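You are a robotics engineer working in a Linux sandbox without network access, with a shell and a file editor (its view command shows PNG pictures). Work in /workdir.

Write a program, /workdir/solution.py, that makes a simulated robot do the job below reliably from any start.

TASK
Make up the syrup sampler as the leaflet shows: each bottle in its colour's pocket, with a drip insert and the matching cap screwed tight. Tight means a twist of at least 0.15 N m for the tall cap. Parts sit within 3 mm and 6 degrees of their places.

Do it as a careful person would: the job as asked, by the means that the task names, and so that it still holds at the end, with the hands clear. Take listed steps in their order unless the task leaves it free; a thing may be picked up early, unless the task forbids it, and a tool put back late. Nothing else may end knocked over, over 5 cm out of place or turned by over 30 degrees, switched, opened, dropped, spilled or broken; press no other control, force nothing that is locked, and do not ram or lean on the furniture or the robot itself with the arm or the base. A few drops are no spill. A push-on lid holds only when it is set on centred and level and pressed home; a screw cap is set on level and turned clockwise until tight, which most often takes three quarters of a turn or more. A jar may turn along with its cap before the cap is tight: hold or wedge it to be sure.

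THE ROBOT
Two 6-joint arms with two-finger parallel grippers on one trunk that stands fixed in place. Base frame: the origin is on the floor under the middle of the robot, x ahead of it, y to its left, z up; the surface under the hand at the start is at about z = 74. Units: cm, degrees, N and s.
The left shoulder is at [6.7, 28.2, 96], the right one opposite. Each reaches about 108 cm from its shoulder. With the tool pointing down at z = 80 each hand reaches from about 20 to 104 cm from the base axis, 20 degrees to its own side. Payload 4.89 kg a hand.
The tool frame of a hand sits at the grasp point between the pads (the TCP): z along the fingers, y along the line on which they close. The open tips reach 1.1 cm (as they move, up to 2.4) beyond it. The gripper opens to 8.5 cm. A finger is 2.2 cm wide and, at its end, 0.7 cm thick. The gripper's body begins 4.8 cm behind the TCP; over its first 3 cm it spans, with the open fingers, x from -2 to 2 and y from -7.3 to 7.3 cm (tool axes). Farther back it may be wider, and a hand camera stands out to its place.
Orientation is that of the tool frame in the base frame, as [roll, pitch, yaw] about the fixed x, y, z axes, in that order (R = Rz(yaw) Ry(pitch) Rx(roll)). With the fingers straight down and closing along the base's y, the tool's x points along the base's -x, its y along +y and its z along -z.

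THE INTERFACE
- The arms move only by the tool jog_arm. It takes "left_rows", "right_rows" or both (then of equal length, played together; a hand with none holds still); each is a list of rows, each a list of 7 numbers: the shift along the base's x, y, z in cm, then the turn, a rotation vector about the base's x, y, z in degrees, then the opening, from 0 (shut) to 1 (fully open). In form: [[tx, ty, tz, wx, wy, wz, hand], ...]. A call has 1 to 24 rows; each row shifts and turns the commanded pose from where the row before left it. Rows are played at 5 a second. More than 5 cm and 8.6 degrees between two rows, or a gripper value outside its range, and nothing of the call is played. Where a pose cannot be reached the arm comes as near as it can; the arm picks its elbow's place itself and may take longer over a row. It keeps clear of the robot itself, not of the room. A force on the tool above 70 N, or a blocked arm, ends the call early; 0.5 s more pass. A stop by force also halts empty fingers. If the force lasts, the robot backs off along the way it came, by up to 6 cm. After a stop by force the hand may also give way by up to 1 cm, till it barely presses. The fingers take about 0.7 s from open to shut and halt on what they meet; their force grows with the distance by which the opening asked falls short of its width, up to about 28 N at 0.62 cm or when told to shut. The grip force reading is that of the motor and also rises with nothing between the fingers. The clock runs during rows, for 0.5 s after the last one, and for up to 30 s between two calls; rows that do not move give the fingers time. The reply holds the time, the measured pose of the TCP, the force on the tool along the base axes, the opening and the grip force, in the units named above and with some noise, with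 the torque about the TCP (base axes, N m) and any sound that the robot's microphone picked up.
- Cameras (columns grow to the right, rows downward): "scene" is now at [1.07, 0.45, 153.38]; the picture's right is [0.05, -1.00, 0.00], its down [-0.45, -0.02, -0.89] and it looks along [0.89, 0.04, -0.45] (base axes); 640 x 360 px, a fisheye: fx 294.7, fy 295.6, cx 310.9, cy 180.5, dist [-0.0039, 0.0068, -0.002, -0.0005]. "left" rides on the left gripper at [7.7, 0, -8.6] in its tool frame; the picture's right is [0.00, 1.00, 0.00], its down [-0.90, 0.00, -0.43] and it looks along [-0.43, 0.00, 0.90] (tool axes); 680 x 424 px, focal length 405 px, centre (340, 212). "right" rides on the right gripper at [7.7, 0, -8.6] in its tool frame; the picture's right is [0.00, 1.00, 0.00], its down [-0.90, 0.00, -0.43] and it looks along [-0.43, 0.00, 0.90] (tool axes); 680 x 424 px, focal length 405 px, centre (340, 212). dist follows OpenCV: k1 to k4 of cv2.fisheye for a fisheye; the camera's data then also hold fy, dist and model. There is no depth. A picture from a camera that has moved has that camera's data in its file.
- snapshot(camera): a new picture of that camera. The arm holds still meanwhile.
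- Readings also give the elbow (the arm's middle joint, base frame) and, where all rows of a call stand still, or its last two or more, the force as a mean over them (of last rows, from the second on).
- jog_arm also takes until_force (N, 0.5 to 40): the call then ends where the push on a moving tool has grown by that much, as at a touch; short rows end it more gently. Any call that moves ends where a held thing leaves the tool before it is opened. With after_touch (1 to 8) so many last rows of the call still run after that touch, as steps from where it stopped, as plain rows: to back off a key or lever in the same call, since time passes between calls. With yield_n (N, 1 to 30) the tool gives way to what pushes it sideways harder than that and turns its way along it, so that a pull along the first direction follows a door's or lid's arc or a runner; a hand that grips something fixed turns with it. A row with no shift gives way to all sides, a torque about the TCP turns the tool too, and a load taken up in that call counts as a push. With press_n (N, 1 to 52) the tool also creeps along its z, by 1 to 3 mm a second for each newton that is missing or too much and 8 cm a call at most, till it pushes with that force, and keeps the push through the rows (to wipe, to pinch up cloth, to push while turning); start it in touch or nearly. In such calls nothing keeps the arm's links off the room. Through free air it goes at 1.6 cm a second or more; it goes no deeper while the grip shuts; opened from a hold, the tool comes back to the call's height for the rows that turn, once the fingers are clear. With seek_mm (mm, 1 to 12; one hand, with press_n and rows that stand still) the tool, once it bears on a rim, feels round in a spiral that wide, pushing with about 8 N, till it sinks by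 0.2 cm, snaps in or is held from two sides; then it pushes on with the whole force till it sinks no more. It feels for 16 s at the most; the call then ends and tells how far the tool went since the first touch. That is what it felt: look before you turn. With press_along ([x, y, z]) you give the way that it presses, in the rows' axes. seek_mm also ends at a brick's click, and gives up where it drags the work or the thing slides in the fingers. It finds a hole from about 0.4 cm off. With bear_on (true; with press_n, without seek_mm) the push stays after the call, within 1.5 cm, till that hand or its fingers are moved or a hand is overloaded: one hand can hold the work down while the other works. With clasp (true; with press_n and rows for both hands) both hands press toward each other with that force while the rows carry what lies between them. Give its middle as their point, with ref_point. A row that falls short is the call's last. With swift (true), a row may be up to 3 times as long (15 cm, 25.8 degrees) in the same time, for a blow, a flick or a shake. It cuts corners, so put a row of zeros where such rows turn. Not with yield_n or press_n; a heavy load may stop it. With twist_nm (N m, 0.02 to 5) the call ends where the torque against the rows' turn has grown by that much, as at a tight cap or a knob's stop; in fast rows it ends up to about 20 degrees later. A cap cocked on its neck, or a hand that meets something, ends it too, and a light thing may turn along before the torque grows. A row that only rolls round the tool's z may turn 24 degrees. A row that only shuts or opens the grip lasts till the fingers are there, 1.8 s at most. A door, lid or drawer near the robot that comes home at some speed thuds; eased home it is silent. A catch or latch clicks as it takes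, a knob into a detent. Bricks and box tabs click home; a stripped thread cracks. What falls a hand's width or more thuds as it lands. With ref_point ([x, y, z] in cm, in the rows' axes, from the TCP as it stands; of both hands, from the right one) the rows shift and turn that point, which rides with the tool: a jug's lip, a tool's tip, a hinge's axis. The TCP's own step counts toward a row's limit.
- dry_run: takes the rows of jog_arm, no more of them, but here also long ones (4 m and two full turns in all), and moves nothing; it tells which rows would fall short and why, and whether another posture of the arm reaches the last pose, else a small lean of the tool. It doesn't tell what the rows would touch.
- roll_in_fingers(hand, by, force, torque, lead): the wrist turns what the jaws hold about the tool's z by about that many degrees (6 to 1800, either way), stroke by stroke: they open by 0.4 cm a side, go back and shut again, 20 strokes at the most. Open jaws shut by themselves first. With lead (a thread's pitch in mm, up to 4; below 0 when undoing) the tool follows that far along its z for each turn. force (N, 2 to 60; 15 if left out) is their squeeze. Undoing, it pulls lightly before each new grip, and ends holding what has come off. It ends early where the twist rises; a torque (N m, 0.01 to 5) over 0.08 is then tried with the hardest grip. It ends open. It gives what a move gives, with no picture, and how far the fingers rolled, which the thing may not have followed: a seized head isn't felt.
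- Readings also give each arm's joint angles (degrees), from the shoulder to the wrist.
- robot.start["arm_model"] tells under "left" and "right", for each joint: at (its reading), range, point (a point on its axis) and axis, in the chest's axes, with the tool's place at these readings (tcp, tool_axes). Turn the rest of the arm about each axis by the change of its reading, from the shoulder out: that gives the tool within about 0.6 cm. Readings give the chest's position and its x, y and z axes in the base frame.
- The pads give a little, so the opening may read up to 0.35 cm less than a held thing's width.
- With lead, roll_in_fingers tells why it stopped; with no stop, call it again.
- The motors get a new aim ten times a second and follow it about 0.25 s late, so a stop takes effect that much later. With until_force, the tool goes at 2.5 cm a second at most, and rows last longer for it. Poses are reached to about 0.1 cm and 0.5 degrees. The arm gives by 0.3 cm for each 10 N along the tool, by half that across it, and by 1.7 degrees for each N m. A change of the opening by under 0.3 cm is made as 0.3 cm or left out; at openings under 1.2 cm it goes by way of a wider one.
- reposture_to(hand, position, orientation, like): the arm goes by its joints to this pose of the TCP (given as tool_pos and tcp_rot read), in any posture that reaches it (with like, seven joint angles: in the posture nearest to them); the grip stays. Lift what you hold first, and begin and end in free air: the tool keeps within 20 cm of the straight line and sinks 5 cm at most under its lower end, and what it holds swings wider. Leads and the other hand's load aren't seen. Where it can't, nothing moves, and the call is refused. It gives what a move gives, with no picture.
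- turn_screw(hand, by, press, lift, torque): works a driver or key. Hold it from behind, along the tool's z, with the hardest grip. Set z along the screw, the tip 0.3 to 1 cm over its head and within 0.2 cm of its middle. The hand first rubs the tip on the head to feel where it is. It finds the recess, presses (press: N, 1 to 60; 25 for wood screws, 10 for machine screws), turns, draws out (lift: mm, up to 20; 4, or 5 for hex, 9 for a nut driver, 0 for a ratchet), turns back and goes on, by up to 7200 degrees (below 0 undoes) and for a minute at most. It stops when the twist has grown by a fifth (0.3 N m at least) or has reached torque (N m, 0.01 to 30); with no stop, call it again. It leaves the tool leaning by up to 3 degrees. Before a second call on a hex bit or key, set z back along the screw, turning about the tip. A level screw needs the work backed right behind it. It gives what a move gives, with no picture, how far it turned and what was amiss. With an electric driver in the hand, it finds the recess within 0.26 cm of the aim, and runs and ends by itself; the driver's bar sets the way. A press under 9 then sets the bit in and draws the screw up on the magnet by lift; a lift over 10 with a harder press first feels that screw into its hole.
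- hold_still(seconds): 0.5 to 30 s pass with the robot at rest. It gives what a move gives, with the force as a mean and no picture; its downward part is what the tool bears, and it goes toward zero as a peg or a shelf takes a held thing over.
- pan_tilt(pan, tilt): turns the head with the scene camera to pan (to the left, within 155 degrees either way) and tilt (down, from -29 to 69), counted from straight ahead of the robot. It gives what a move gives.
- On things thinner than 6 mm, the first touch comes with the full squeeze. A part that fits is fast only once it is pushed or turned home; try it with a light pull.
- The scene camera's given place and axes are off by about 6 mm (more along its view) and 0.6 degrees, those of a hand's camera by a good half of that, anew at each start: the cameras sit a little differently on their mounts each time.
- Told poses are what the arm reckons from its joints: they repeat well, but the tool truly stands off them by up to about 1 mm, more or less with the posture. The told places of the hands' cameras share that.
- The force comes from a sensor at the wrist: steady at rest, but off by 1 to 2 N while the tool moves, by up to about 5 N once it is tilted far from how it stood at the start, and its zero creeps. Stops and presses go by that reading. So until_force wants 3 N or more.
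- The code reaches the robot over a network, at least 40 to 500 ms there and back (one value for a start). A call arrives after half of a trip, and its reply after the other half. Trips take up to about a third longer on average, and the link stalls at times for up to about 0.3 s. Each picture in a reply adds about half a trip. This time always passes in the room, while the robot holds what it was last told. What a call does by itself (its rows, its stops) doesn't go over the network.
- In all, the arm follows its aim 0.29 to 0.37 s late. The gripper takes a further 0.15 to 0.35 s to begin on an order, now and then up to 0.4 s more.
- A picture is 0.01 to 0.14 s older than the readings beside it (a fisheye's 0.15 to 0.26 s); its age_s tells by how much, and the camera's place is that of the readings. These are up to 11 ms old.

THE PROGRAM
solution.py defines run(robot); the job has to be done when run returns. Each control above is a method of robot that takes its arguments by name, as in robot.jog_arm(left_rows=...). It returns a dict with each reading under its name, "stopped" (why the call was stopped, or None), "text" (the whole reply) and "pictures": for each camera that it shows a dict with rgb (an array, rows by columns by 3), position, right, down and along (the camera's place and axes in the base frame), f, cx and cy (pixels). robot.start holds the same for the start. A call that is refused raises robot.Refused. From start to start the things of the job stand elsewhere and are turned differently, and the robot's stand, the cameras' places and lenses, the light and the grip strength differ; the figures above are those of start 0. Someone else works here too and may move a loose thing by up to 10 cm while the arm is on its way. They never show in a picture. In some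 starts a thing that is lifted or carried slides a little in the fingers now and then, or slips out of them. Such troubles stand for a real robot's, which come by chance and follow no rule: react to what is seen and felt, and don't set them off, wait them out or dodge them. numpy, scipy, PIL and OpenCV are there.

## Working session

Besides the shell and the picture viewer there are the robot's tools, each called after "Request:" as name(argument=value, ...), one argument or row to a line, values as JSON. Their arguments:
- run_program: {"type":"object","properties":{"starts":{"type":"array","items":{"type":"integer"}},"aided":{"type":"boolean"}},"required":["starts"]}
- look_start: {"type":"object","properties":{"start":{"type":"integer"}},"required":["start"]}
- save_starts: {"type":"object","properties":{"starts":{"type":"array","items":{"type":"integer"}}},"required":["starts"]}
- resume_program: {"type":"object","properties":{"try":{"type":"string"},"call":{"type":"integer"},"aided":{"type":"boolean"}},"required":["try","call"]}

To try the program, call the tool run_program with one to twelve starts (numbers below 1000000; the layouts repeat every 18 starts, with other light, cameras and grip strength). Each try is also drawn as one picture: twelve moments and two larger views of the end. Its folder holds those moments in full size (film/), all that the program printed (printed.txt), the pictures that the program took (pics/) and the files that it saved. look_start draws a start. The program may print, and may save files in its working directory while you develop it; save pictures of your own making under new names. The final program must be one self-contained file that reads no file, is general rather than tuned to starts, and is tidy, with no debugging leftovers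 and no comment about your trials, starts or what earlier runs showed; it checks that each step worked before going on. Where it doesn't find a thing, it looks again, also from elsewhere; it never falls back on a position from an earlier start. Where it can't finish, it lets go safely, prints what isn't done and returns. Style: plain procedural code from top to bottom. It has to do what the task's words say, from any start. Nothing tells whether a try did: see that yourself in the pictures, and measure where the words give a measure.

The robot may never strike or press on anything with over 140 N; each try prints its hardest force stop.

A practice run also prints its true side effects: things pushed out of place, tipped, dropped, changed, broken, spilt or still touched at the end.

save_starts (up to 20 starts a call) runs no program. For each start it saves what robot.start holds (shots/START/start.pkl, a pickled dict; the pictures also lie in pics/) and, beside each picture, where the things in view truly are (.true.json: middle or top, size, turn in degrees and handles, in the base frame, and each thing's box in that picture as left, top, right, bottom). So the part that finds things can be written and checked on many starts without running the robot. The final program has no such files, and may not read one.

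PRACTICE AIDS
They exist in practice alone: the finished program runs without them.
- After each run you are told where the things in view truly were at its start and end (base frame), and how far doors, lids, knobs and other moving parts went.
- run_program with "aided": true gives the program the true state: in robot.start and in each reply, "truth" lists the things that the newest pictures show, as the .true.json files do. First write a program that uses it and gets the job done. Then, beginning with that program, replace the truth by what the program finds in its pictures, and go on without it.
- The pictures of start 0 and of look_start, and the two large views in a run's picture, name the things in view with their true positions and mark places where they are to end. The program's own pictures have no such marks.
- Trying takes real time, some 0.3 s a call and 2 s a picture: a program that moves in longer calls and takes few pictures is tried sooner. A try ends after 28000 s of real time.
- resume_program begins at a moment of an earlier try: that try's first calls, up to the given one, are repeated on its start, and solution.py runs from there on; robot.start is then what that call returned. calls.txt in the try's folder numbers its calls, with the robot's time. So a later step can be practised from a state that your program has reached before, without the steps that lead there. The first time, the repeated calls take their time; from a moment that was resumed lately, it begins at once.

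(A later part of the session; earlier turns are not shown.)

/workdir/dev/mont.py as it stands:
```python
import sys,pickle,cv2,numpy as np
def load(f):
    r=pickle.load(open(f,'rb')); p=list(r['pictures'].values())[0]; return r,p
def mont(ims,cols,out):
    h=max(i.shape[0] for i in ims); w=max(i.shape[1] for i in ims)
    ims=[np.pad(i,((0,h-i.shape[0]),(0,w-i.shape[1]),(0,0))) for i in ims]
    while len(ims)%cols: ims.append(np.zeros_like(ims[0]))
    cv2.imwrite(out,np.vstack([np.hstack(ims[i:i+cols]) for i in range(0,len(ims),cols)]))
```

Request:
run_program(
  starts=[19,21,22,23],
  aided=true,
)

```text
start 19: the program ran to its end; ended at 83 s after 59 calls; force stops 0; side effects: none; picture: runs/008_start19/film.png
truly, at the start (base frame, cm): sampler caddy middle [72.9, 12.3, 75.7], turned -59.0 degrees; square vanilla bottle middle [77.7, 47.5, 79.1], turned 49.0 degrees; drip insert middle [85.1, -28.4, 76.0], turned -33.0 degrees; square cherry bottle middle [85.8, 35.2, 79.1], turned 148.0 degrees; drip insert middle [83.1, -7.5, 76.0], turned 66.0 degrees; square mint bottle middle [86.7, 45.8, 79.1], turned -116.0 degrees; drip insert middle [89.7, -27.1, 76.0], turned -126.0 degrees; square lavender bottle middle [65.8, 48.3, 79.1], turned 135.0 degrees; square ginger bottle middle [78.3, 36.8, 79.1], turned -140.0 degrees; drip insert middle [62.2, -20.5, 76.0], turned 9.0 degrees; tall cap middle [61.5, -25.9, 76.3], turned 95.0 degrees; tall cap middle [74.7, -32.9, 75.4], turned 13.0 degrees; tall cap middle [73.5, -25.5, 76.3], turned 6.0 degrees; tall cap middle [67.0, -17.3, 76.3], turned 163.0 degrees; tall cap middle [61.0, -12.0, 76.3], turned 73.0 degrees; cap board middle [74.8, -18.3, 74.9], turned -91.0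 degrees
truly, at the end (base frame, cm): sampler caddy middle [72.9, 12.3, 75.7], turned -59.0 degrees; square vanilla bottle middle [77.7, 47.5, 79.1], turned 49.0 degrees; drip insert middle [85.1, -28.4, 76.0], turned -33.0 degrees; square cherry bottle middle [85.8, 35.2, 79.1], turned 148.0 degrees; drip insert middle [83.1, -7.5, 76.0], turned 66.0 degrees; square mint bottle middle [86.7, 45.8, 79.1], turned -116.0 degrees; drip insert middle [89.7, -27.1, 76.0], turned -126.0 degrees; square lavender bottle middle [65.8, 48.3, 79.1], turned 135.0 degrees; drip insert middle [76.9, -9.6, 76.0], turned -1.0 degrees; square ginger bottle middle [78.3, 36.8, 79.1], turned -140.0 degrees; drip insert middle [62.2, -20.5, 76.0], turned 9.0 degrees; tall cap middle [61.5, -25.9, 76.3], turned 95.0 degrees; tall cap middle [74.7, -32.9, 75.4], turned 13.0 degrees; tall cap middle [73.5, -25.5, 76.3], turned 6.0 degrees; tall cap middle [67.0, -17.3, 76.3], turned 163.0 degrees; tall cap middle [61.0, -12.0, 76.3], turned 73.0 degrees

start 21: the program ran to its end; ended at 115 s after 83 calls; force stops 0; side effects: none; picture: runs/008_start21/film.png
truly, at the start (base frame, cm): sampler caddy middle [71.7, 21.3, 75.7], turned -165.0 degrees; square vanilla bottle middle [81.3, 45.9, 79.1], turned -27.0 degrees; drip insert middle [50.9, -25.3, 74.9], turned 57.0 degrees; square cherry bottle middle [92.9, 46.3, 75.8], turned 114.0 degrees; drip insert middle [70.0, -7.4, 76.0], turned -107.0 degrees; square mint bottle middle [80.2, 38.0, 79.1], turned -46.0 degrees; drip insert middle [86.9, -8.6, 75.2], turned -89.0 degrees; square lavender bottle middle [64.7, 61.6, 76.3], turned 177.0 degrees; drip insert middle [74.2, -22.7, 76.0],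 turned 96.0 degrees; square ginger bottle middle [71.0, 45.5, 79.1], turned -56.0 degrees; drip insert middle [81.0, -21.1, 76.0], turned 123.0 degrees; tall cap middle [64.4, -20.9, 76.3], turned -173.0 degrees; tall cap middle [78.7, -26.6, 76.3], turned 79.0 degrees; tall cap middle [88.9, -16.0, 75.4], turned -83.0 degrees; tall cap middle [51.0, -22.9, 75.4], turned -85.0 degrees; tall cap middle [72.7, -28.2, 76.3], turned 5.0 degrees
truly, at the end (base frame, cm): sampler caddy middle [71.7, 21.3, 75.7], turned -165.0 degrees; square vanilla bottle middle [81.3, 45.9, 79.1], turned -27.0 degrees; drip insert middle [50.9, -25.3, 74.9], turned 57.0 degrees; square cherry bottle middle [92.9, 46.3, 75.8], turned 114.0 degrees; drip insert middle [70.0, -7.4, 76.0], turned -107.0 degrees; square mint bottle middle [80.2, 38.0, 79.1], turned -46.0 degrees; square lavender bottle middle [64.7, 61.6, 76.3], turned 177.0 degrees; square ginger bottle middle [71.0, 45.5, 79.1], turned -56.0 degrees; tall cap middle [64.4, -20.9, 76.3], turned -173.0 degrees; tall cap middle [78.7, -26.6, 76.3], turned 79.0 degrees; tall cap middle [88.9, -16.0, 75.4], turned -83.0 degrees; tall cap middle [51.0, -22.9, 75.4], turned -85.0 degrees; tall cap middle [72.7, -28.2, 76.3], turned 5.0 degrees

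start 22: the program ran to its end; ended at 92 s after 71 calls; force stops 0; side effects: none; picture: runs/008_start22/film.png
truly, at the start (base frame, cm): sampler caddy middle [80.8, 11.7, 75.7], turned 151.0 degrees; square vanilla bottle middle [82.0, 49.2, 79.1], turned -58.0 degrees; drip insert middle [85.1, -16.5, 76.0], turned 94.0 degrees; square cherry bottle middle [80.6, 34.6, 79.1], turned -116.0 degrees; drip insert middle [62.1, -23.6, 74.9], turned -99.0 degrees; square mint bottle middle [94.3, 48.9, 79.1], turned -129.0 degrees; drip insert middle [78.7, -7.6, 76.0], turned 75.0 degrees; square lavender bottle middle [67.4, 48.0, 79.1], turned -96.0 degrees; drip insert middle [92.4, -7.4, 76.0], turned -70.0 degrees; square ginger bottle middle [82.4, 41.0, 79.1], turned 60.0 degrees; drip insert middle [65.3, -11.9, 76.0], turned -8.0 degrees; tall cap middle [61.8, -18.5, 75.4], turned 83.0 degrees; tall cap middle [94.6, -15.4, 76.3], turned 96.0 degrees; tall cap middle [84.4, -7.5, 76.3], turned 96.0 degrees; tall cap middle [74.6, -16.5, 76.3], turned -20.0 degrees; tall cap middle [63.1, -7.0, 76.0], turned -59.0 degrees
truly, at the end (base frame, cm): sampler caddy middle [80.8, 11.7, 75.7], turned 151.0 degrees; square vanilla bottle middle [82.0, 49.2, 79.1], turned -58.0 degrees; drip insert middle [85.1, -16.5, 76.0], turned 94.0 degrees; square cherry bottle middle [80.6, 34.6, 79.1], turned -116.0 degrees; drip insert middle [62.1, -23.6, 74.9], turned -99.0 degrees; square mint bottle middle [94.3, 48.9, 79.1], turned -129.0 degrees; drip insert middle [78.7, -7.6, 76.0], turned 75.0 degrees; square lavender bottle middle [67.4, 48.0, 79.1], turned -96.0 degrees; drip insert middle [92.4, -7.4, 76.0], turned -70.0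 degrees; square ginger bottle middle [82.4, 41.0, 79.1], turned 60.0 degrees; drip insert middle [65.3, -11.9, 76.0], turned -8.0 degrees; tall cap middle [61.8, -18.5, 75.4], turned 83.0 degrees; tall cap middle [94.6, -15.4, 76.3], turned 96.0 degrees; tall cap middle [84.4, -7.5, 76.3], turned 96.0 degrees; tall cap middle [74.6, -16.5, 76.3], turned -20.0 degrees; tall cap middle [63.1, -7.0, 76.0], turned -59.0 degrees

start 23: the program ran to its end; ended at 91 s after 71 calls; force stops 0; side effects: none; picture: runs/008_start23/film.png
truly, at the start (base frame, cm): sampler caddy middle [85.1, -1.2, 75.7], turned -31.0 degrees; square vanilla bottle middle [86.5, 28.5, 79.1], turned -179.0 degrees; square cherry bottle middle [67.2, 46.5, 75.8], turned 169.0 degrees; square mint bottle middle [93.4, 23.0, 79.1], turned -44.0 degrees; drip insert middle [66.4, -40.0, 76.0], turned -86.0 degrees; square lavender bottle middle [82.6, 18.7, 79.1], turned -134.0 degrees; drip insert middle [87.3, -30.9, 76.0], turned 158.0 degrees; square ginger bottle middle [86.8, 33.9, 79.1], turned -4.0 degrees; drip insert middle [82.0, -21.5, 75.0], turned 4.0 degrees; tall cap middle [70.5, -23.3, 76.3], turned 98.0 degrees; tall cap middle [80.9, -42.7, 76.3], turned -90.0 degrees; tall cap middle [96.0, -20.3, 75.4], turned -27.0 degrees; tall cap middle [71.9, -33.0, 76.3], turned -1.0 degrees; bottle board middle [81.1, 29.5, 74.4], turned -90.0 degrees; cap board middle [80.0, -33.8, 74.9], turned -89.0 degrees
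truly, at the end (base frame, cm): sampler caddy middle [85.1, -1.2, 75.7], turned -31.0 degrees; square vanilla bottle middle [86.5, 28.5, 79.1], turned -179.0 degrees; square cherry bottle middle [67.2, 46.5, 75.8], turned 169.0 degrees; square mint bottle middle [93.4, 23.0, 79.1], turned -44.0 degrees; drip insert middle [66.4, -40.0, 76.0], turned -86.0 degrees; square lavender bottle middle [82.6, 18.7, 79.1], turned -134.0 degrees; drip insert middle [87.3, -30.9, 76.0], turned 158.0 degrees; square ginger bottle middle [86.8, 33.9, 79.1], turned -4.0 degrees; tall cap middle [70.5, -23.3, 76.3], turned 98.0 degrees; tall cap middle [80.9, -42.7, 76.3], turned -90.0 degrees; tall cap middle [96.0, -20.3, 75.4], turned -27.0 degrees; tall cap middle [91.9, -47.9, 75.4], turned -9.0 degrees; tall cap middle [71.9, -33.0, 76.3], turned -1.0 degrees
```

```bash
cd /workdir; ls runs; cat runs/0{08,09,10,11}*/printed.txt | cut -c1-200 | head
```

```text
002_start0
003_start0
004_start0
005_start0
006_start0
007_start0
008_start19
008_start21
008_start22
008_start23cat: 'runs/009*/printed.txt': No such file or directory
cat: 'runs/010*/printed.txt': No such file or directory
cat: 'runs/011*/printed.txt': No such file or directory
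```

Request:
run_program(
  starts=[20,24,25,26,27,28,29,31,32,33,34,35],
  aided=true,
)

```text
start 20: the program ran to its end; ended at 106 s after 65 calls; force stops 0; side effects: none; picture: runs/009_start20/film.png
truly, at the start (base frame, cm): sampler caddy middle [75.9, 10.1, 75.7], turned -127.0 degrees; square vanilla bottle middle [75.8, 38.8, 79.1], turned 116.0 degrees; drip insert middle [82.8, -30.8, 76.0], turned -107.0 degrees; square cherry bottle middle [61.4, 30.0, 79.1], turned 166.0 degrees; drip insert middle [57.5, -30.4, 75.2], turned -159.0 degrees; square mint bottle middle [88.1, 41.8, 79.1], turned -144.0 degrees; drip insert middle [64.4, -32.7, 76.0], turned -161.0 degrees; square lavender bottle middle [65.3, 43.0, 79.1], turned 100.0 degrees; drip insert middle [69.7, -23.7, 76.0], turned -98.0 degrees; square ginger bottle middle [80.1, 31.1, 79.1], turned 89.0 degrees; drip insert middle [64.4, -13.7, 76.0], turned 123.0 degrees; tall cap middle [82.6, -21.9, 76.3], turned 68.0 degrees; tall cap middle [87.9, -33.1, 76.3], turned 22.0 degrees; tall cap middle [79.6, -16.6, 76.3], turned -107.0 degrees; tall cap middle [56.0, -21.8, 75.4], turned -87.0 degrees; tall cap middle [93.8, -28.3, 75.4], turned -94.0 degrees
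truly, at the end (base frame, cm): sampler caddy middle [75.9, 10.1, 75.7], turned -127.0 degrees; square vanilla bottle middle [75.8, 38.8, 79.1], turned 116.0 degrees; drip insert middle [78.0, -27.1, 75.7], turned -124.0 degrees; square cherry bottle middle [61.4, 30.0, 79.1], turned 166.0 degrees; drip insert middle [57.5, -30.4, 75.2], turned -159.0 degrees; square mint bottle middle [88.1, 41.8, 79.1], turned -144.0 degrees; drip insert middle [64.4, -32.7, 76.0], turned -161.0 degrees; square lavender bottle middle [65.3, 43.0, 79.1], turned 100.0 degrees; square ginger bottle middle [80.1, 31.1, 79.1], turned 89.0 degrees; drip insert middle [64.4, -13.7, 76.0], turned 123.0 degrees; tall cap middle [82.6, -21.9, 76.3], turned 68.0 degrees; tall cap middle [87.9, -33.1, 76.3], turned 22.0 degrees; tall cap middle [79.6, -16.6, 76.3], turned -107.0 degrees; tall cap middle [56.0, -21.8, 75.4], turned -87.0 degrees; tall cap middle [93.8, -28.3, 75.4], turned -94.0 degrees

start 24: the program ran to its end; ended at 94 s after 59 calls; force stops 0; side effects: none; picture: runs/009_start24/film.png
truly, at the start (base frame, cm): sampler caddy middle [75.5, 12.7, 75.7], turned -13.0 degrees; square vanilla bottle middle [89.7, 45.9, 79.1], turned -112.0 degrees; drip insert middle [76.1, -18.8, 76.0], turned -168.0 degrees; square cherry bottle middle [69.4, 42.1, 79.1], turned -63.0 degrees; drip insert middle [64.0, -7.6, 76.0], turned -36.0 degrees; square mint bottle middle [87.2, 40.5, 79.1], turned 0.0 degrees; drip insert middle [61.2, -16.3, 76.0], turned -159.0 degrees; square lavender bottle middle [78.9, 54.3, 79.1], turned 82.0 degrees; drip insert middle [87.2, -14.2, 76.0], turned 117.0 degrees; square ginger bottle middle [78.5, 40.1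, 79.1], turned 167.0 degrees; drip insert middle [91.7, -10.9, 75.2], turned -78.0 degrees; tall cap middle [74.2, -27.8, 76.3], turned -74.0 degrees; tall cap middle [79.0, -7.8, 76.3], turned -136.0 degrees; tall cap middle [83.5, -4.5, 75.4], turned 3.0 degrees; tall cap middle [82.2, -15.7, 76.3], turned -84.0 degrees; tall cap middle [67.7, -21.3, 76.3], turned -166.0 degrees
truly, at the end (base frame, cm): sampler caddy middle [75.5, 12.7, 75.7], turned -13.0 degrees; square vanilla bottle middle [89.7, 45.9, 79.1], turned -112.0 degrees; square cherry bottle middle [69.4, 42.1, 79.1], turned -63.0 degrees; drip insert middle [64.0, -7.6, 76.0], turned -36.0 degrees; square mint bottle middle [87.2, 40.5, 79.1], turned 0.0 degrees; drip insert middle [61.2, -16.3, 76.0], turned -159.0 degrees; square lavender bottle middle [78.9, 54.3, 79.1], turned 82.0 degrees; square ginger bottle middle [78.5, 40.1, 79.1], turned 167.0 degrees; tall cap middle [74.2, -27.8, 76.3], turned -74.0 degrees; tall cap middle [79.0, -7.8, 76.3], turned -136.0 degrees; tall cap middle [91.8, -2.7, 75.4], turned 97.0 degrees; tall cap middle [82.2, -15.7, 76.3], turned -84.0 degrees; tall cap middle [67.7, -21.3, 76.3], turned -166.0 degrees

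start 25: the program ran to its end; ended at 98 s after 71 calls; force stops 0; side effects: none; picture: runs/009_start25/film.png
truly, at the start (base frame, cm): sampler caddy middle [76.5, -1.7, 75.7], turned 68.0 degrees; square vanilla bottle middle [73.6, 39.1, 79.1], turned 99.0 degrees; drip insert middle [73.9, -30.5, 76.0], turned -40.0 degrees; square cherry bottle middle [63.8, 32.3, 79.1], turned 28.0 degrees; drip insert middle [58.7, -21.4, 76.0], turned 165.0 degrees; square mint bottle middle [81.0, 33.2, 79.1], turned -178.0 degrees; drip insert middle [65.6, -34.0, 76.0], turned 80.0 degrees; square lavender bottle middle [67.3, 42.3, 79.1], turned -69.0 degrees; drip insert middle [85.8, -28.4, 76.0], turned 122.0 degrees; square ginger bottle middle [75.3, 30.6, 79.1], turned -69.0 degrees; drip insert middle [72.6, -39.5, 76.0], turned -51.0 degrees; tall cap middle [56.5, -33.1, 76.3], turned 141.0 degrees; tall cap middle [89.7, -22.2, 75.4], turned 103.0 degrees; tall cap middle [69.5, -17.2, 75.4], turned 8.0 degrees; tall cap middle [89.6, -35.7, 75.4], turned 93.0 degrees; tall cap middle [80.6, -37.7, 76.3], turned 43.0 degrees
truly, at the end (base frame, cm): sampler caddy middle [76.5, -1.7, 75.7], turned 68.0 degrees; square vanilla bottle middle [73.6, 39.1, 79.1], turned 99.0 degrees; drip insert middle [73.9, -30.5, 76.0], turned -40.0 degrees; square cherry bottle middle [63.8, 32.3, 79.1], turned 28.0 degrees; drip insert middle [58.7, -21.4, 76.0], turned 165.0 degrees; square mint bottle middle [81.0, 33.2, 79.1], turned -178.0 degrees; drip insert middle [65.6, -34.0, 76.0], turned 80.0 degrees; square lavender bottle middle [67.3, 42.3, 79.1], turned -69.0 degrees; drip insert middle [85.8, -28.4, 76.0], turned 122.0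 degrees; square ginger bottle middle [75.3, 30.6, 79.1], turned -69.0 degrees; drip insert middle [72.6, -39.5, 76.0], turned -51.0 degrees; tall cap middle [56.5, -33.1, 76.3], turned 141.0 degrees; tall cap middle [89.7, -22.2, 75.4], turned 103.0 degrees; tall cap middle [69.5, -17.2, 75.4], turned 8.0 degrees; tall cap middle [89.6, -35.7, 75.4], turned 93.0 degrees; tall cap middle [80.6, -37.7, 76.3], turned 43.0 degrees

start 26: the program ran to its end; ended at 94 s after 65 calls; force stops 0; side effects: none; picture: runs/009_start26/film.png
truly, at the start (base frame, cm): sampler caddy middle [73.2, 12.1, 75.7], turned -3.0 degrees; square vanilla bottle middle [72.8, 39.7, 79.1], turned -13.0 degrees; drip insert middle [61.2, -36.3, 74.9], turned 126.0 degrees; square cherry bottle middle [65.8, 45.4, 79.1], turned -18.0 degrees; drip insert middle [56.5, -32.4, 76.0], turned -94.0 degrees; square mint bottle middle [84.6, 42.9, 79.1], turned -16.0 degrees; drip insert middle [62.1, -21.1, 76.0], turned 143.0 degrees; square lavender bottle middle [59.7, 42.3, 79.1], turned 166.0 degrees; square ginger bottle middle [72.4, 31.0, 79.1], turned 48.0 degrees; drip insert middle [79.5, -24.0, 76.0], turned 115.0 degrees; tall cap middle [72.7, -12.5, 76.3], turned 70.0 degrees; tall cap middle [66.0, -9.7, 75.4], turned 2.0 degrees; tall cap middle [73.7, -21.9, 76.3], turned -166.0 degrees; tall cap middle [77.6, -13.5, 76.3], turned -77.0 degrees; tall cap middle [59.7, -14.8, 76.3], turned 37.0 degrees; bottle board middle [70.8, 38.7, 74.4], turned -91.0 degrees
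truly, at the end (base frame, cm): sampler caddy middle [73.2, 12.1, 75.7], turned -3.0 degrees; square vanilla bottle middle [72.8, 39.7, 79.1], turned -13.0 degrees; drip insert middle [61.2, -36.3, 74.9], turned 126.0 degrees; square cherry bottle middle [65.8, 45.4, 79.1], turned -18.0 degrees; drip insert middle [56.5, -32.4, 76.0], turned -94.0 degrees; square mint bottle middle [84.6, 42.9, 79.1], turned -16.0 degrees; drip insert middle [62.1, -21.1, 76.0], turned 143.0 degrees; square lavender bottle middle [59.7, 42.3, 79.1], turned 166.0 degrees; drip insert middle [84.9, -37.4, 74.9], turned -39.0 degrees; square ginger bottle middle [72.4, 31.0, 79.1], turned 48.0 degrees; drip insert middle [79.5, -24.0, 76.0], turned 115.0 degrees; tall cap middle [72.7, -12.5, 76.3], turned 70.0 degrees; tall cap middle [66.0, -9.7, 75.4], turned 2.0 degrees; tall cap middle [73.7, -21.9, 76.3], turned -166.0 degrees; tall cap middle [77.6, -13.5, 76.3], turned -77.0 degrees; tall cap middle [59.7, -14.8, 76.3], turned 37.0 degrees

start 27: the program ran to its end; ended at 99 s after 65 calls; force stops 0; side effects: none; picture: runs/009_start27/film.png
truly, at the start (base frame, cm): sampler caddy middle [79.6, 2.6, 75.7], turned -22.0 degrees; square vanilla bottle middle [81.7, 39.1, 79.1], turned 61.0 degrees; drip insert middle [63.9, -37.5, 76.0], turned 136.0 degrees; square cherry bottle middle [66.8, 35.8, 79.1], turned 32.0 degrees; drip insert middle [92.0, -38.1, 76.0], turned 12.0 degrees; square mint bottle middle [91.9, 26.2, 79.1], turned 136.0 degrees; drip insert middle [74.5, -29.9, 76.0], turned 37.0 degrees; square lavender bottle middle [75.2, 35.5, 79.1], turned -95.0 degrees; drip insert middle [91.1, -25.9, 76.0], turned -169.0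 degrees; square ginger bottle middle [81.5, 32.7, 79.1], turned 148.0 degrees; drip insert middle [78.2, -37.7, 76.0], turned 110.0 degrees; tall cap middle [77.6, -14.0, 75.4], turned -9.0 degrees; tall cap middle [89.3, -18.4, 76.3], turned 167.0 degrees; tall cap middle [63.3, -14.9, 75.4], turned 38.0 degrees; tall cap middle [73.2, -17.7, 76.3], turned -146.0 degrees; tall cap middle [81.3, -29.0, 76.3], turned 160.0 degrees
truly, at the end (base frame, cm): sampler caddy middle [79.6, 2.6, 75.7], turned -22.0 degrees; square vanilla bottle middle [81.7, 39.1, 79.1], turned 61.0 degrees; drip insert middle [63.9, -37.5, 76.0], turned 136.0 degrees; square cherry bottle middle [66.8, 35.8, 79.1], turned 32.0 degrees; drip insert middle [92.0, -38.1, 76.0], turned 12.0 degrees; square mint bottle middle [91.9, 26.2, 79.1], turned 136.0 degrees; drip insert middle [74.5, -29.9, 76.0], turned 37.0 degrees; square lavender bottle middle [75.2, 35.5, 79.1], turned -95.0 degrees; drip insert middle [91.1, -25.9, 76.0], turned -169.0 degrees; square ginger bottle middle [81.5, 32.7, 79.1], turned 148.0 degrees; drip insert middle [78.2, -37.7, 76.0], turned 110.0 degrees; tall cap middle [77.6, -14.0, 75.4], turned -9.0 degrees; tall cap middle [89.3, -18.4, 76.3], turned 167.0 degrees; tall cap middle [63.3, -14.9, 75.4], turned 38.0 degrees; tall cap middle [73.2, -17.7, 76.3], turned -146.0 degrees; tall cap middle [81.3, -29.0, 76.3], turned 160.0 degrees

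start 28: the program ran to its end; ended at 74 s after 59 calls; force stops 0; side effects: none; picture: runs/009_start28/film.png
truly, at the start (base frame, cm): sampler caddy middle [77.8, 3.2, 75.7], turned 37.0 degrees; square vanilla bottle middle [86.1, 32.5, 79.1], turned -11.0 degrees; drip insert middle [73.0, -36.7, 76.0], turned 74.0 degrees; square cherry bottle middle [65.1, 35.3, 79.1], turned 27.0 degrees; drip insert middle [84.5, -37.7, 76.0], turned -6.0 degrees; square mint bottle middle [82.9, 25.9, 79.1], turned -111.0 degrees; drip insert middle [66.0, -23.6, 76.0], turned 66.0 degrees; square lavender bottle middle [83.7, 49.2, 75.8], turned 14.0 degrees; drip insert middle [60.9, -37.0, 76.0], turned -138.0 degrees; square ginger bottle middle [78.6, 32.8, 79.1], turned 32.0 degrees; drip insert middle [70.2, -16.8, 76.0], turned -159.0 degrees; tall cap middle [90.4, -27.0, 76.3], turned -122.0 degrees; tall cap middle [74.2, -29.8, 76.3], turned -55.0 degrees; tall cap middle [82.0, -26.9, 76.3], turned 136.0 degrees; tall cap middle [61.7, -31.1, 76.3], turned 17.0 degrees; tall cap middle [90.2, -37.0, 76.3], turned 75.0 degrees
truly, at the end (base frame, cm): sampler caddy middle [77.8, 3.2, 75.7], turned 37.0 degrees; square vanilla bottle middle [86.1, 32.5, 79.1], turned -11.0 degrees; drip insert middle [73.0, -36.7, 76.0], turned 74.0 degrees; square cherry bottle middle [65.1, 35.3, 79.1], turned 27.0 degrees; drip insert middle [84.5, -37.7, 76.0], turned -6.0 degrees; square mint bottle middle [82.9, 25.9, 79.1], turned -111.0 degrees; drip insert middle [66.0, -23.6, 76.0], turned 66.0 degrees; square lavender bottle middle [83.7, 49.2, 75.8], turned 14.0 degrees; drip insert middle [60.9, -37.0, 76.0], turned -138.0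 degrees; square ginger bottle middle [78.6, 32.8, 79.1], turned 32.0 degrees; drip insert middle [70.2, -16.8, 76.0], turned -159.0 degrees; tall cap middle [90.4, -27.0, 76.3], turned -122.0 degrees; tall cap middle [74.2, -29.8, 76.3], turned -55.0 degrees; tall cap middle [82.0, -26.9, 76.3], turned 136.0 degrees; tall cap middle [61.7, -31.1, 76.3], turned 17.0 degrees; tall cap middle [90.2, -37.0, 76.3], turned 75.0 degrees

start 29: the program ran to its end; ended at 90 s after 59 calls; force stops 0; side effects: none; picture: runs/009_start29/film.png
truly, at the start (base frame, cm): sampler caddy middle [82.9, 2.8, 75.7], turned 146.0 degrees; square vanilla bottle middle [84.7, 35.5, 79.1], turned -166.0 degrees; drip insert middle [70.6, -29.1, 76.0], turned -27.0 degrees; square cherry bottle middle [67.8, 38.6, 79.1], turned -72.0 degrees; drip insert middle [90.2, -23.9, 76.0], turned 179.0 degrees; square mint bottle middle [86.5, 26.5, 79.1], turned 11.0 degrees; drip insert middle [62.9, -38.2, 75.2], turned -84.0 degrees; square lavender bottle middle [74.4, 31.0, 79.1], turned 11.0 degrees; drip insert middle [77.6, -19.1, 76.0], turned 11.0 degrees; square ginger bottle middle [91.7, 33.7, 79.1], turned -154.0 degrees; drip insert middle [88.2, -33.0, 76.0], turned -55.0 degrees; tall cap middle [92.1, -42.2, 75.4], turned 180.0 degrees; tall cap middle [95.3, -18.3, 76.3], turned -131.0 degrees; tall cap middle [96.7, -25.1, 76.3], turned 94.0 degrees; tall cap middle [75.7, -31.3, 76.3], turned 3.0 degrees; tall cap middle [80.4, -36.1, 76.3], turned 142.0 degrees
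truly, at the end (base frame, cm): sampler caddy middle [82.9, 2.8, 75.7], turned 146.0 degrees; square vanilla bottle middle [84.7, 35.5, 79.1], turned -166.0 degrees; drip insert middle [70.6, -29.1, 76.0], turned -27.0 degrees; square cherry bottle middle [67.8, 38.6, 79.1], turned -72.0 degrees; drip insert middle [90.2, -23.9, 76.0], turned 179.0 degrees; square mint bottle middle [86.5, 26.5, 79.1], turned 11.0 degrees; drip insert middle [62.9, -38.2, 75.2], turned -84.0 degrees; square lavender bottle middle [74.4, 31.0, 79.1], turned 11.0 degrees; drip insert middle [77.6, -19.1, 76.0], turned 11.0 degrees; square ginger bottle middle [91.7, 33.7, 79.1], turned -154.0 degrees; drip insert middle [88.2, -33.0, 76.0], turned -55.0 degrees; tall cap middle [92.1, -42.2, 75.4], turned 180.0 degrees; tall cap middle [95.3, -18.3, 76.3], turned -131.0 degrees; tall cap middle [96.7, -25.1, 76.3], turned 94.0 degrees; tall cap middle [75.7, -31.3, 76.3], turned 3.0 degrees; tall cap middle [80.4, -36.1, 76.3], turned 142.0 degrees

start 31: the program ran to its end; ended at 101 s after 59 calls; force stops 0; side effects: none; picture: runs/009_start31/film.png
truly, at the start (base frame, cm): sampler caddy middle [61.4, 13.3, 75.7], turned 27.0 degrees; square vanilla bottle middle [71.3, 43.1, 79.1], turned -87.0 degrees; square cherry bottle middle [69.9, 29.3, 79.1], turned -7.0 degrees; drip insert middle [72.4, -13.0, 76.0], turned 79.0 degrees; square mint bottle middle [79.7, 40.7, 79.1], turned 121.0 degrees; drip insert middle [60.2, -24.8, 76.0], turned 173.0 degrees; square lavender bottle middle [54.4, 40.3, 79.1], turned 73.0 degrees; drip insert middle [75.5, -27.9, 76.0], turned -151.0 degrees; square ginger bottle middle [66.6, 37.1, 79.1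], turned 34.0 degrees; tall cap middle [68.4, -34.1, 76.3], turned -157.0 degrees; tall cap middle [57.8, -37.2, 75.4], turned -6.0 degrees; tall cap middle [49.0, -19.4, 76.3], turned -124.0 degrees; tall cap middle [58.9, -29.5, 76.3], turned -66.0 degrees; tall cap middle [79.3, -13.5, 76.3], turned -154.0 degrees; cap board middle [64.8, -23.3, 74.9], turned -91.0 degrees; bottle board middle [65.8, 38.7, 74.4], turned -91.0 degrees
truly, at the end (base frame, cm): sampler caddy middle [61.4, 13.3, 75.7], turned 27.0 degrees; square vanilla bottle middle [71.3, 43.1, 79.1], turned -87.0 degrees; drip insert middle [51.1, -31.4, 76.0], turned 169.0 degrees; square cherry bottle middle [69.9, 29.3, 79.1], turned -7.0 degrees; drip insert middle [72.4, -13.0, 76.0], turned 79.0 degrees; square mint bottle middle [79.7, 40.7, 79.1], turned 121.0 degrees; drip insert middle [60.2, -24.8, 76.0], turned 173.0 degrees; square lavender bottle middle [54.4, 40.3, 79.1], turned 73.0 degrees; drip insert middle [75.5, -27.9, 76.0], turned -151.0 degrees; square ginger bottle middle [66.6, 37.1, 79.1], turned 34.0 degrees; drip insert middle [50.5, -12.8, 76.0], turned -46.0 degrees; tall cap middle [68.4, -34.1, 76.3], turned -157.0 degrees; tall cap middle [57.8, -37.2, 75.4], turned -6.0 degrees; tall cap middle [49.0, -19.4, 76.3], turned -124.0 degrees; tall cap middle [58.9, -29.5, 76.3], turned -66.0 degrees; tall cap middle [79.3, -13.5, 76.3], turned -154.0 degrees

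start 32: the program ran to its end; ended at 83 s after 59 calls; force stops 0; side effects: none; picture: runs/009_start32/film.png
truly, at the start (base frame, cm): sampler caddy middle [75.0, 1.7, 75.7], turned 64.0 degrees; square vanilla bottle middle [83.7, 38.3, 79.1], turned 98.0 degrees; drip insert middle [64.4, -27.5, 76.0], turned -102.0 degrees; square cherry bottle middle [59.9, 32.4, 79.1], turned -64.0 degrees; drip insert middle [55.2, -16.2, 75.2], turned -4.0 degrees; square mint bottle middle [83.6, 30.5, 79.1], turned -162.0 degrees; drip insert middle [86.8, -22.4, 75.2], turned -52.0 degrees; square lavender bottle middle [64.4, 23.4, 79.1], turned 30.0 degrees; drip insert middle [84.8, -30.0, 76.0], turned -96.0 degrees; square ginger bottle middle [71.9, 32.4, 79.1], turned 82.0 degrees; drip insert middle [76.9, -28.1, 76.0], turned -149.0 degrees; tall cap middle [84.4, -37.4, 76.3], turned 4.0 degrees; tall cap middle [55.0, -36.2, 76.3], turned 23.0 degrees; tall cap middle [86.5, -14.7, 75.4], turned 156.0 degrees; tall cap middle [55.0, -22.6, 76.3], turned 59.0 degrees; tall cap middle [79.8, -35.6, 76.3], turned -87.0 degrees
truly, at the end (base frame, cm): sampler caddy middle [75.0, 1.7, 75.7], turned 64.0 degrees; square vanilla bottle middle [83.7, 38.3, 79.1], turned 98.0 degrees; drip insert middle [64.4, -27.5, 76.0], turned -102.0 degrees; square cherry bottle middle [59.9, 32.4, 79.1], turned -64.0 degrees; drip insert middle [55.2, -16.2, 75.2], turned -4.0 degrees; square mint bottle middle [83.6, 30.5, 79.1], turned -162.0 degrees; drip insert middle [86.8, -22.4, 75.2], turned -52.0 degrees; square lavender bottle middle [64.4, 23.4, 79.1], turned 30.0 degrees; drip insert middle [84.8, -30.0, 76.0], turned -96.0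 degrees; square ginger bottle middle [71.9, 32.4, 79.1], turned 82.0 degrees; drip insert middle [76.9, -28.1, 76.0], turned -149.0 degrees; tall cap middle [84.4, -37.4, 76.3], turned 4.0 degrees; tall cap middle [55.0, -36.2, 76.3], turned 23.0 degrees; tall cap middle [86.5, -14.7, 75.4], turned 156.0 degrees; tall cap middle [55.0, -22.6, 76.3], turned 59.0 degrees; tall cap middle [79.8, -35.6, 76.3], turned -87.0 degrees

start 33: the program ran to its end; ended at 102 s after 71 calls; force stops 0; side effects: none; picture: runs/009_start33/film.png
truly, at the start (base frame, cm): sampler caddy middle [76.6, 17.4, 75.7], turned 42.0 degrees; square vanilla bottle middle [71.9, 45.9, 79.1], turned -75.0 degrees; drip insert middle [56.1, -12.9, 76.0], turned 91.0 degrees; square cherry bottle middle [70.8, 51.8, 79.1], turned -89.0 degrees; drip insert middle [63.2, -19.1, 76.0], turned 41.0 degrees; square mint bottle middle [83.8, 45.4, 79.1], turned 144.0 degrees; drip insert middle [75.6, -27.6, 76.0], turned 17.0 degrees; square lavender bottle middle [93.0, 39.8, 75.8], turned -41.0 degrees; drip insert middle [85.0, -19.6, 76.0], turned 180.0 degrees; square ginger bottle middle [70.8, 38.6, 79.1], turned -90.0 degrees; drip insert middle [81.1, -8.8, 76.0], turned 37.0 degrees; tall cap middle [77.0, -20.4, 76.3], turned -5.0 degrees; tall cap middle [88.7, -7.6, 75.4], turned 85.0 degrees; tall cap middle [69.5, -28.4, 76.3], turned 110.0 degrees; tall cap middle [88.6, -14.8, 75.4], turned 98.0 degrees; tall cap middle [56.3, -22.1, 76.3], turned -63.0 degrees
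truly, at the end (base frame, cm): sampler caddy middle [76.6, 17.4, 75.7], turned 42.0 degrees; square vanilla bottle middle [71.9, 45.9, 79.1], turned -75.0 degrees; drip insert middle [56.1, -12.9, 76.0], turned 91.0 degrees; square cherry bottle middle [70.8, 51.8, 79.1], turned -89.0 degrees; drip insert middle [63.2, -19.1, 76.0], turned 41.0 degrees; square mint bottle middle [83.8, 45.4, 79.1], turned 144.0 degrees; drip insert middle [75.6, -27.6, 76.0], turned 17.0 degrees; square lavender bottle middle [93.0, 39.8, 75.8], turned -41.0 degrees; square ginger bottle middle [70.8, 38.6, 79.1], turned -90.0 degrees; drip insert middle [81.1, -8.8, 76.0], turned 37.0 degrees; tall cap middle [77.0, -20.4, 76.3], turned -5.0 degrees; tall cap middle [88.7, -7.6, 75.4], turned 85.0 degrees; tall cap middle [69.5, -28.4, 76.3], turned 110.0 degrees; tall cap middle [88.6, -14.8, 75.4], turned 98.0 degrees; tall cap middle [56.3, -22.1, 76.3], turned -63.0 degrees

start 34: the program ran to its end; ended at 105 s after 65 calls; force stops 0; side effects: none; picture: runs/009_start34/film.png
truly, at the start (base frame, cm): sampler caddy middle [68.4, 9.3, 75.7], turned -130.0 degrees; square vanilla bottle middle [79.8, 42.4, 79.1], turned 177.0 degrees; drip insert middle [80.2, -19.6, 76.0], turned -5.0 degrees; square cherry bottle middle [53.2, 40.5, 79.1], turned -103.0 degrees; square mint bottle middle [73.5, 30.7, 79.1], turned -148.0 degrees; drip insert middle [58.9, -29.4, 76.0], turned -34.0 degrees; square lavender bottle middle [76.1, 55.3, 75.8], turned 171.0 degrees; drip insert middle [47.9, -20.2, 75.0], turned 111.0 degrees; square ginger bottle middle [69.8, 43.6, 79.1], turned 123.0 degrees; drip insert middle [74.4, -31.4, 76.0],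 turned 70.0 degrees; tall cap middle [58.3, -21.5, 76.3], turned 53.0 degrees; tall cap middle [66.6, -26.4, 76.3], turned -164.0 degrees; tall cap middle [80.5, -13.0, 76.3], turned 4.0 degrees; tall cap middle [73.8, -20.7, 76.3], turned -130.0 degrees; tall cap middle [50.2, -12.8, 76.3], turned -173.0 degrees; bottle board middle [65.8, 38.7, 74.4], turned -91.0 degrees
truly, at the end (base frame, cm): sampler caddy middle [68.4, 9.3, 75.7], turned -130.0 degrees; square vanilla bottle middle [79.8, 42.4, 79.1], turned 177.0 degrees; square cherry bottle middle [53.2, 40.5, 79.1], turned -103.0 degrees; drip insert middle [47.1, -29.4, 74.9], turned 126.0 degrees; square mint bottle middle [73.5, 30.7, 79.1], turned -148.0 degrees; drip insert middle [58.9, -29.4, 76.0], turned -34.0 degrees; square lavender bottle middle [76.1, 55.3, 75.8], turned 171.0 degrees; drip insert middle [47.9, -20.2, 75.0], turned 111.0 degrees; square ginger bottle middle [69.8, 43.6, 79.1], turned 123.0 degrees; drip insert middle [74.4, -31.4, 76.0], turned 70.0 degrees; tall cap middle [58.3, -21.5, 76.3], turned 53.0 degrees; tall cap middle [66.6, -26.4, 76.3], turned -164.0 degrees; tall cap middle [80.5, -13.0, 76.3], turned 4.0 degrees; tall cap middle [73.8, -20.7, 76.3], turned -130.0 degrees; tall cap middle [50.2, -12.8, 76.3], turned -173.0 degrees

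start 35: the program ran to its end; ended at 102 s after 65 calls; force stops 0; side effects: none; picture: runs/009_start35/film.png
truly, at the start (base frame, cm): sampler caddy middle [77.4, 11.5, 75.7], turned -5.0 degrees; square vanilla bottle middle [89.3, 26.6, 79.1], turned 92.0 degrees; drip insert middle [61.1, -28.4, 76.0], turned -31.0 degrees; square cherry bottle middle [62.5, 36.5, 79.1], turned -75.0 degrees; drip insert middle [59.3, -33.7, 76.0], turned -51.0 degrees; square mint bottle middle [82.2, 32.6, 79.1], turned -79.0 degrees; drip insert middle [91.5, -34.2, 75.2], turned 0.0 degrees; square lavender bottle middle [83.5, 43.9, 79.1], turned -120.0 degrees; drip insert middle [75.7, -36.6, 76.0], turned -9.0 degrees; square ginger bottle middle [75.7, 25.7, 79.1], turned 149.0 degrees; drip insert middle [88.4, -26.1, 76.0], turned -179.0 degrees; tall cap middle [75.8, -19.3, 76.3], turned -134.0 degrees; tall cap middle [55.4, -23.2, 75.4], turned 89.0 degrees; tall cap middle [80.8, -30.7, 76.3], turned 90.0 degrees; tall cap middle [61.3, -17.7, 76.3], turned -13.0 degrees; tall cap middle [57.7, -40.7, 75.4], turned -39.0 degrees
truly, at the end (base frame, cm): sampler caddy middle [77.4, 11.5, 75.7], turned -5.0 degrees; square vanilla bottle middle [89.3, 26.6, 79.1], turned 92.0 degrees; drip insert middle [61.1, -28.4, 76.0], turned -31.0 degrees; square cherry bottle middle [62.5, 36.5, 79.1], turned -75.0 degrees; drip insert middle [59.3, -33.7, 76.0], turned -51.0 degrees; square mint bottle middle [82.2, 32.6, 79.1], turned -79.0 degrees; drip insert middle [91.5, -34.2, 75.2], turned 0.0 degrees; square lavender bottle middle [83.5, 43.9, 79.1], turned -120.0 degrees; drip insert middle [75.7, -36.6, 76.0], turned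 -9.0 degrees; square ginger bottle middle [75.7, 25.7, 79.1], turned 149.0 degrees; drip insert middle [88.4, -26.1, 76.0], turned -179.0 degrees; tall cap middle [75.8, -19.3, 76.3], turned -134.0 degrees; tall cap middle [55.4, -23.2, 75.4], turned 89.0 degrees; tall cap middle [80.8, -30.7, 76.3], turned 90.0 degrees; tall cap middle [61.3, -17.7, 76.3], turned -13.0 degrees; tall cap middle [57.7, -40.7, 75.4], turned -39.0 degrees
```

```bash
cd /workdir; cat runs/00[89]*/printed.txt | cut -c1-200 | head -5; python3 - <<'EOF'
import glob,pickle,numpy as np,cv2,sys
sys.path.insert(0,'dev')
from mont import *
ims=[]
for d in sorted(glob.glob('runs/00[89]_*'),key=lambda s:int(s.split('start')[1])):
    T={}
    for f in glob.glob(d+'/*.pkl'):
        for t in pickle.load(open(f,'rb'))['truth']:
            if not any(k in t['name'] for k in('tall cap','insert','square','spares')): T[t['name']]=t
    print(d[-7:],[(k[:14],*t['centre'][:2],t['yaw']) for k,t in sorted(T.items()) if 'caddy' not in k])
    ims.append(cv2.resize(load(d+'/scene.pkl')[1]['rgb'][100:270,190:450,::-1],None,fx=1.6,fy=1.6,interpolation=cv2.INTER_CUBIC))
mont(ims,4,'tmp/a.png')
EOF
```

```text
start19 [('bottle board', 75.8, 43.7, -91.0), ('cap board', 74.8, -18.3, -91.0), ('deli cup', 106.8, 42.2, 0.0), ('sampler leafle', 112.8, 10.5, -90.0)]
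start20 [('bottle board', 75.8, 38.7, -91.0), ('cap board', 75.0, -24.3, -92.0), ('sampler leafle', 107.3, 2.1, -92.0), ('white guide bl', 131.5, -9.0, 0.0)]
start21 [('bottle board', 70.8, 43.7, -91.0), ('cap board', 69.8, -18.3, -91.0), ('deli cup', 101.8, 42.2, 0.0), ('sampler leafle', 104.5, 10.5, -86.0), ('white guide bl', 126.5, -4.0, 0.0)]
start22 [('bottle board', 80.8, 43.7, -91.0), ('cap board', 80.4, -17.6, -89.0), ('sampler leafle', 115.4, 10.2, -77.0)]
start23 [('bottle board', 81.1, 29.5, -90.0), ('cap board', 80.0, -33.8, -89.0), ('deli cup', 111.8, 27.2, 0.0), ('sampler leafle', 114.6, -3.4, -84.0), ('scrap tray', 78.1, 49.7, -91.0), ('syrup pump', 83.5, 19.6, -91.0), ('white guide bl', 136.5, -19.0, 0.0)]
start24 [('bottle board', 75.8, 43.7, -91.0), ('cap board', 74.8, -18.3, -91.0), ('sampler leafle', 109.5, 11.9, -97.0)]
start25 [('bottle board', 71.6, 35.3, -85.0), ('cap board', 70.3, -31.2, -87.0), ('sampler leafle', 107.0, 0.4, -105.0), ('white guide bl', 126.5, -14.0, 0.0)]
start26 [('bottle board', 70.8, 38.7, -91.0), ('cap board', 68.5, -23.3, -91.0), ('sampler leafle', 101.2, 1.9, -92.0)]
start27 [('bottle board', 81.1, 34.2, -91.0), ('cap board', 79.2, -28.5, -94.0), ('sampler leafle', 112.4, -5.1, -84.0), ('syrup pump', 83.5, 24.6, -91.0)]
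start28 [('bottle board', 75.8, 33.7, -91.0), ('cap board', 75.0, -27.2, -94.0), ('sampler leafle', 109.7, 0.8, -101.0)]
start29 [('bottle board', 80.9, 33.9, -88.0), ('cap board', 80.9, -28.7, -87.0), ('sampler leafle', 115.9, -1.9, -78.0)]
start31 [('bottle board', 65.8, 38.7, -91.0), ('cap board', 64.8, -23.3, -91.0), ('deli cup', 96.8, 37.2, 0.0), ('sampler leafle', 98.6, -0.8, -90.0)]
start32 [('bottle board', 70.8, 33.7, -91.0), ('cap board', 69.8, -28.3, -91.0), ('sampler leafle', 104.3, -1.8, -89.0)]
start33 [('bottle board', 70.7, 43.1, -90.0), ('cap board', 69.8, -18.9, -86.0), ('deli cup', 101.8, 42.2, 0.0), ('sampler leafle', 103.1, 3.5, -86.0), ('white guide bl', 126.5, -4.0, 0.0)]
start34 [('bottle board', 65.8, 38.7, -91.0), ('cap board', 65.4, -21.6, -86.0), ('sampler leafle', 100.5, 5.5, -97.0), ('white guide bl', 121.5, -9.0, 0.0)]
start35 [('bottle board', 75.8, 33.7, -91.0), ('cap board', 74.8, -28.3, -91.0), ('deli cup', 106.8, 32.2, 0.0), ('sampler leafle', 106.6, 3.2, -93.0), ('syrup pump', 78.5, 24.6, -91.0)]
```

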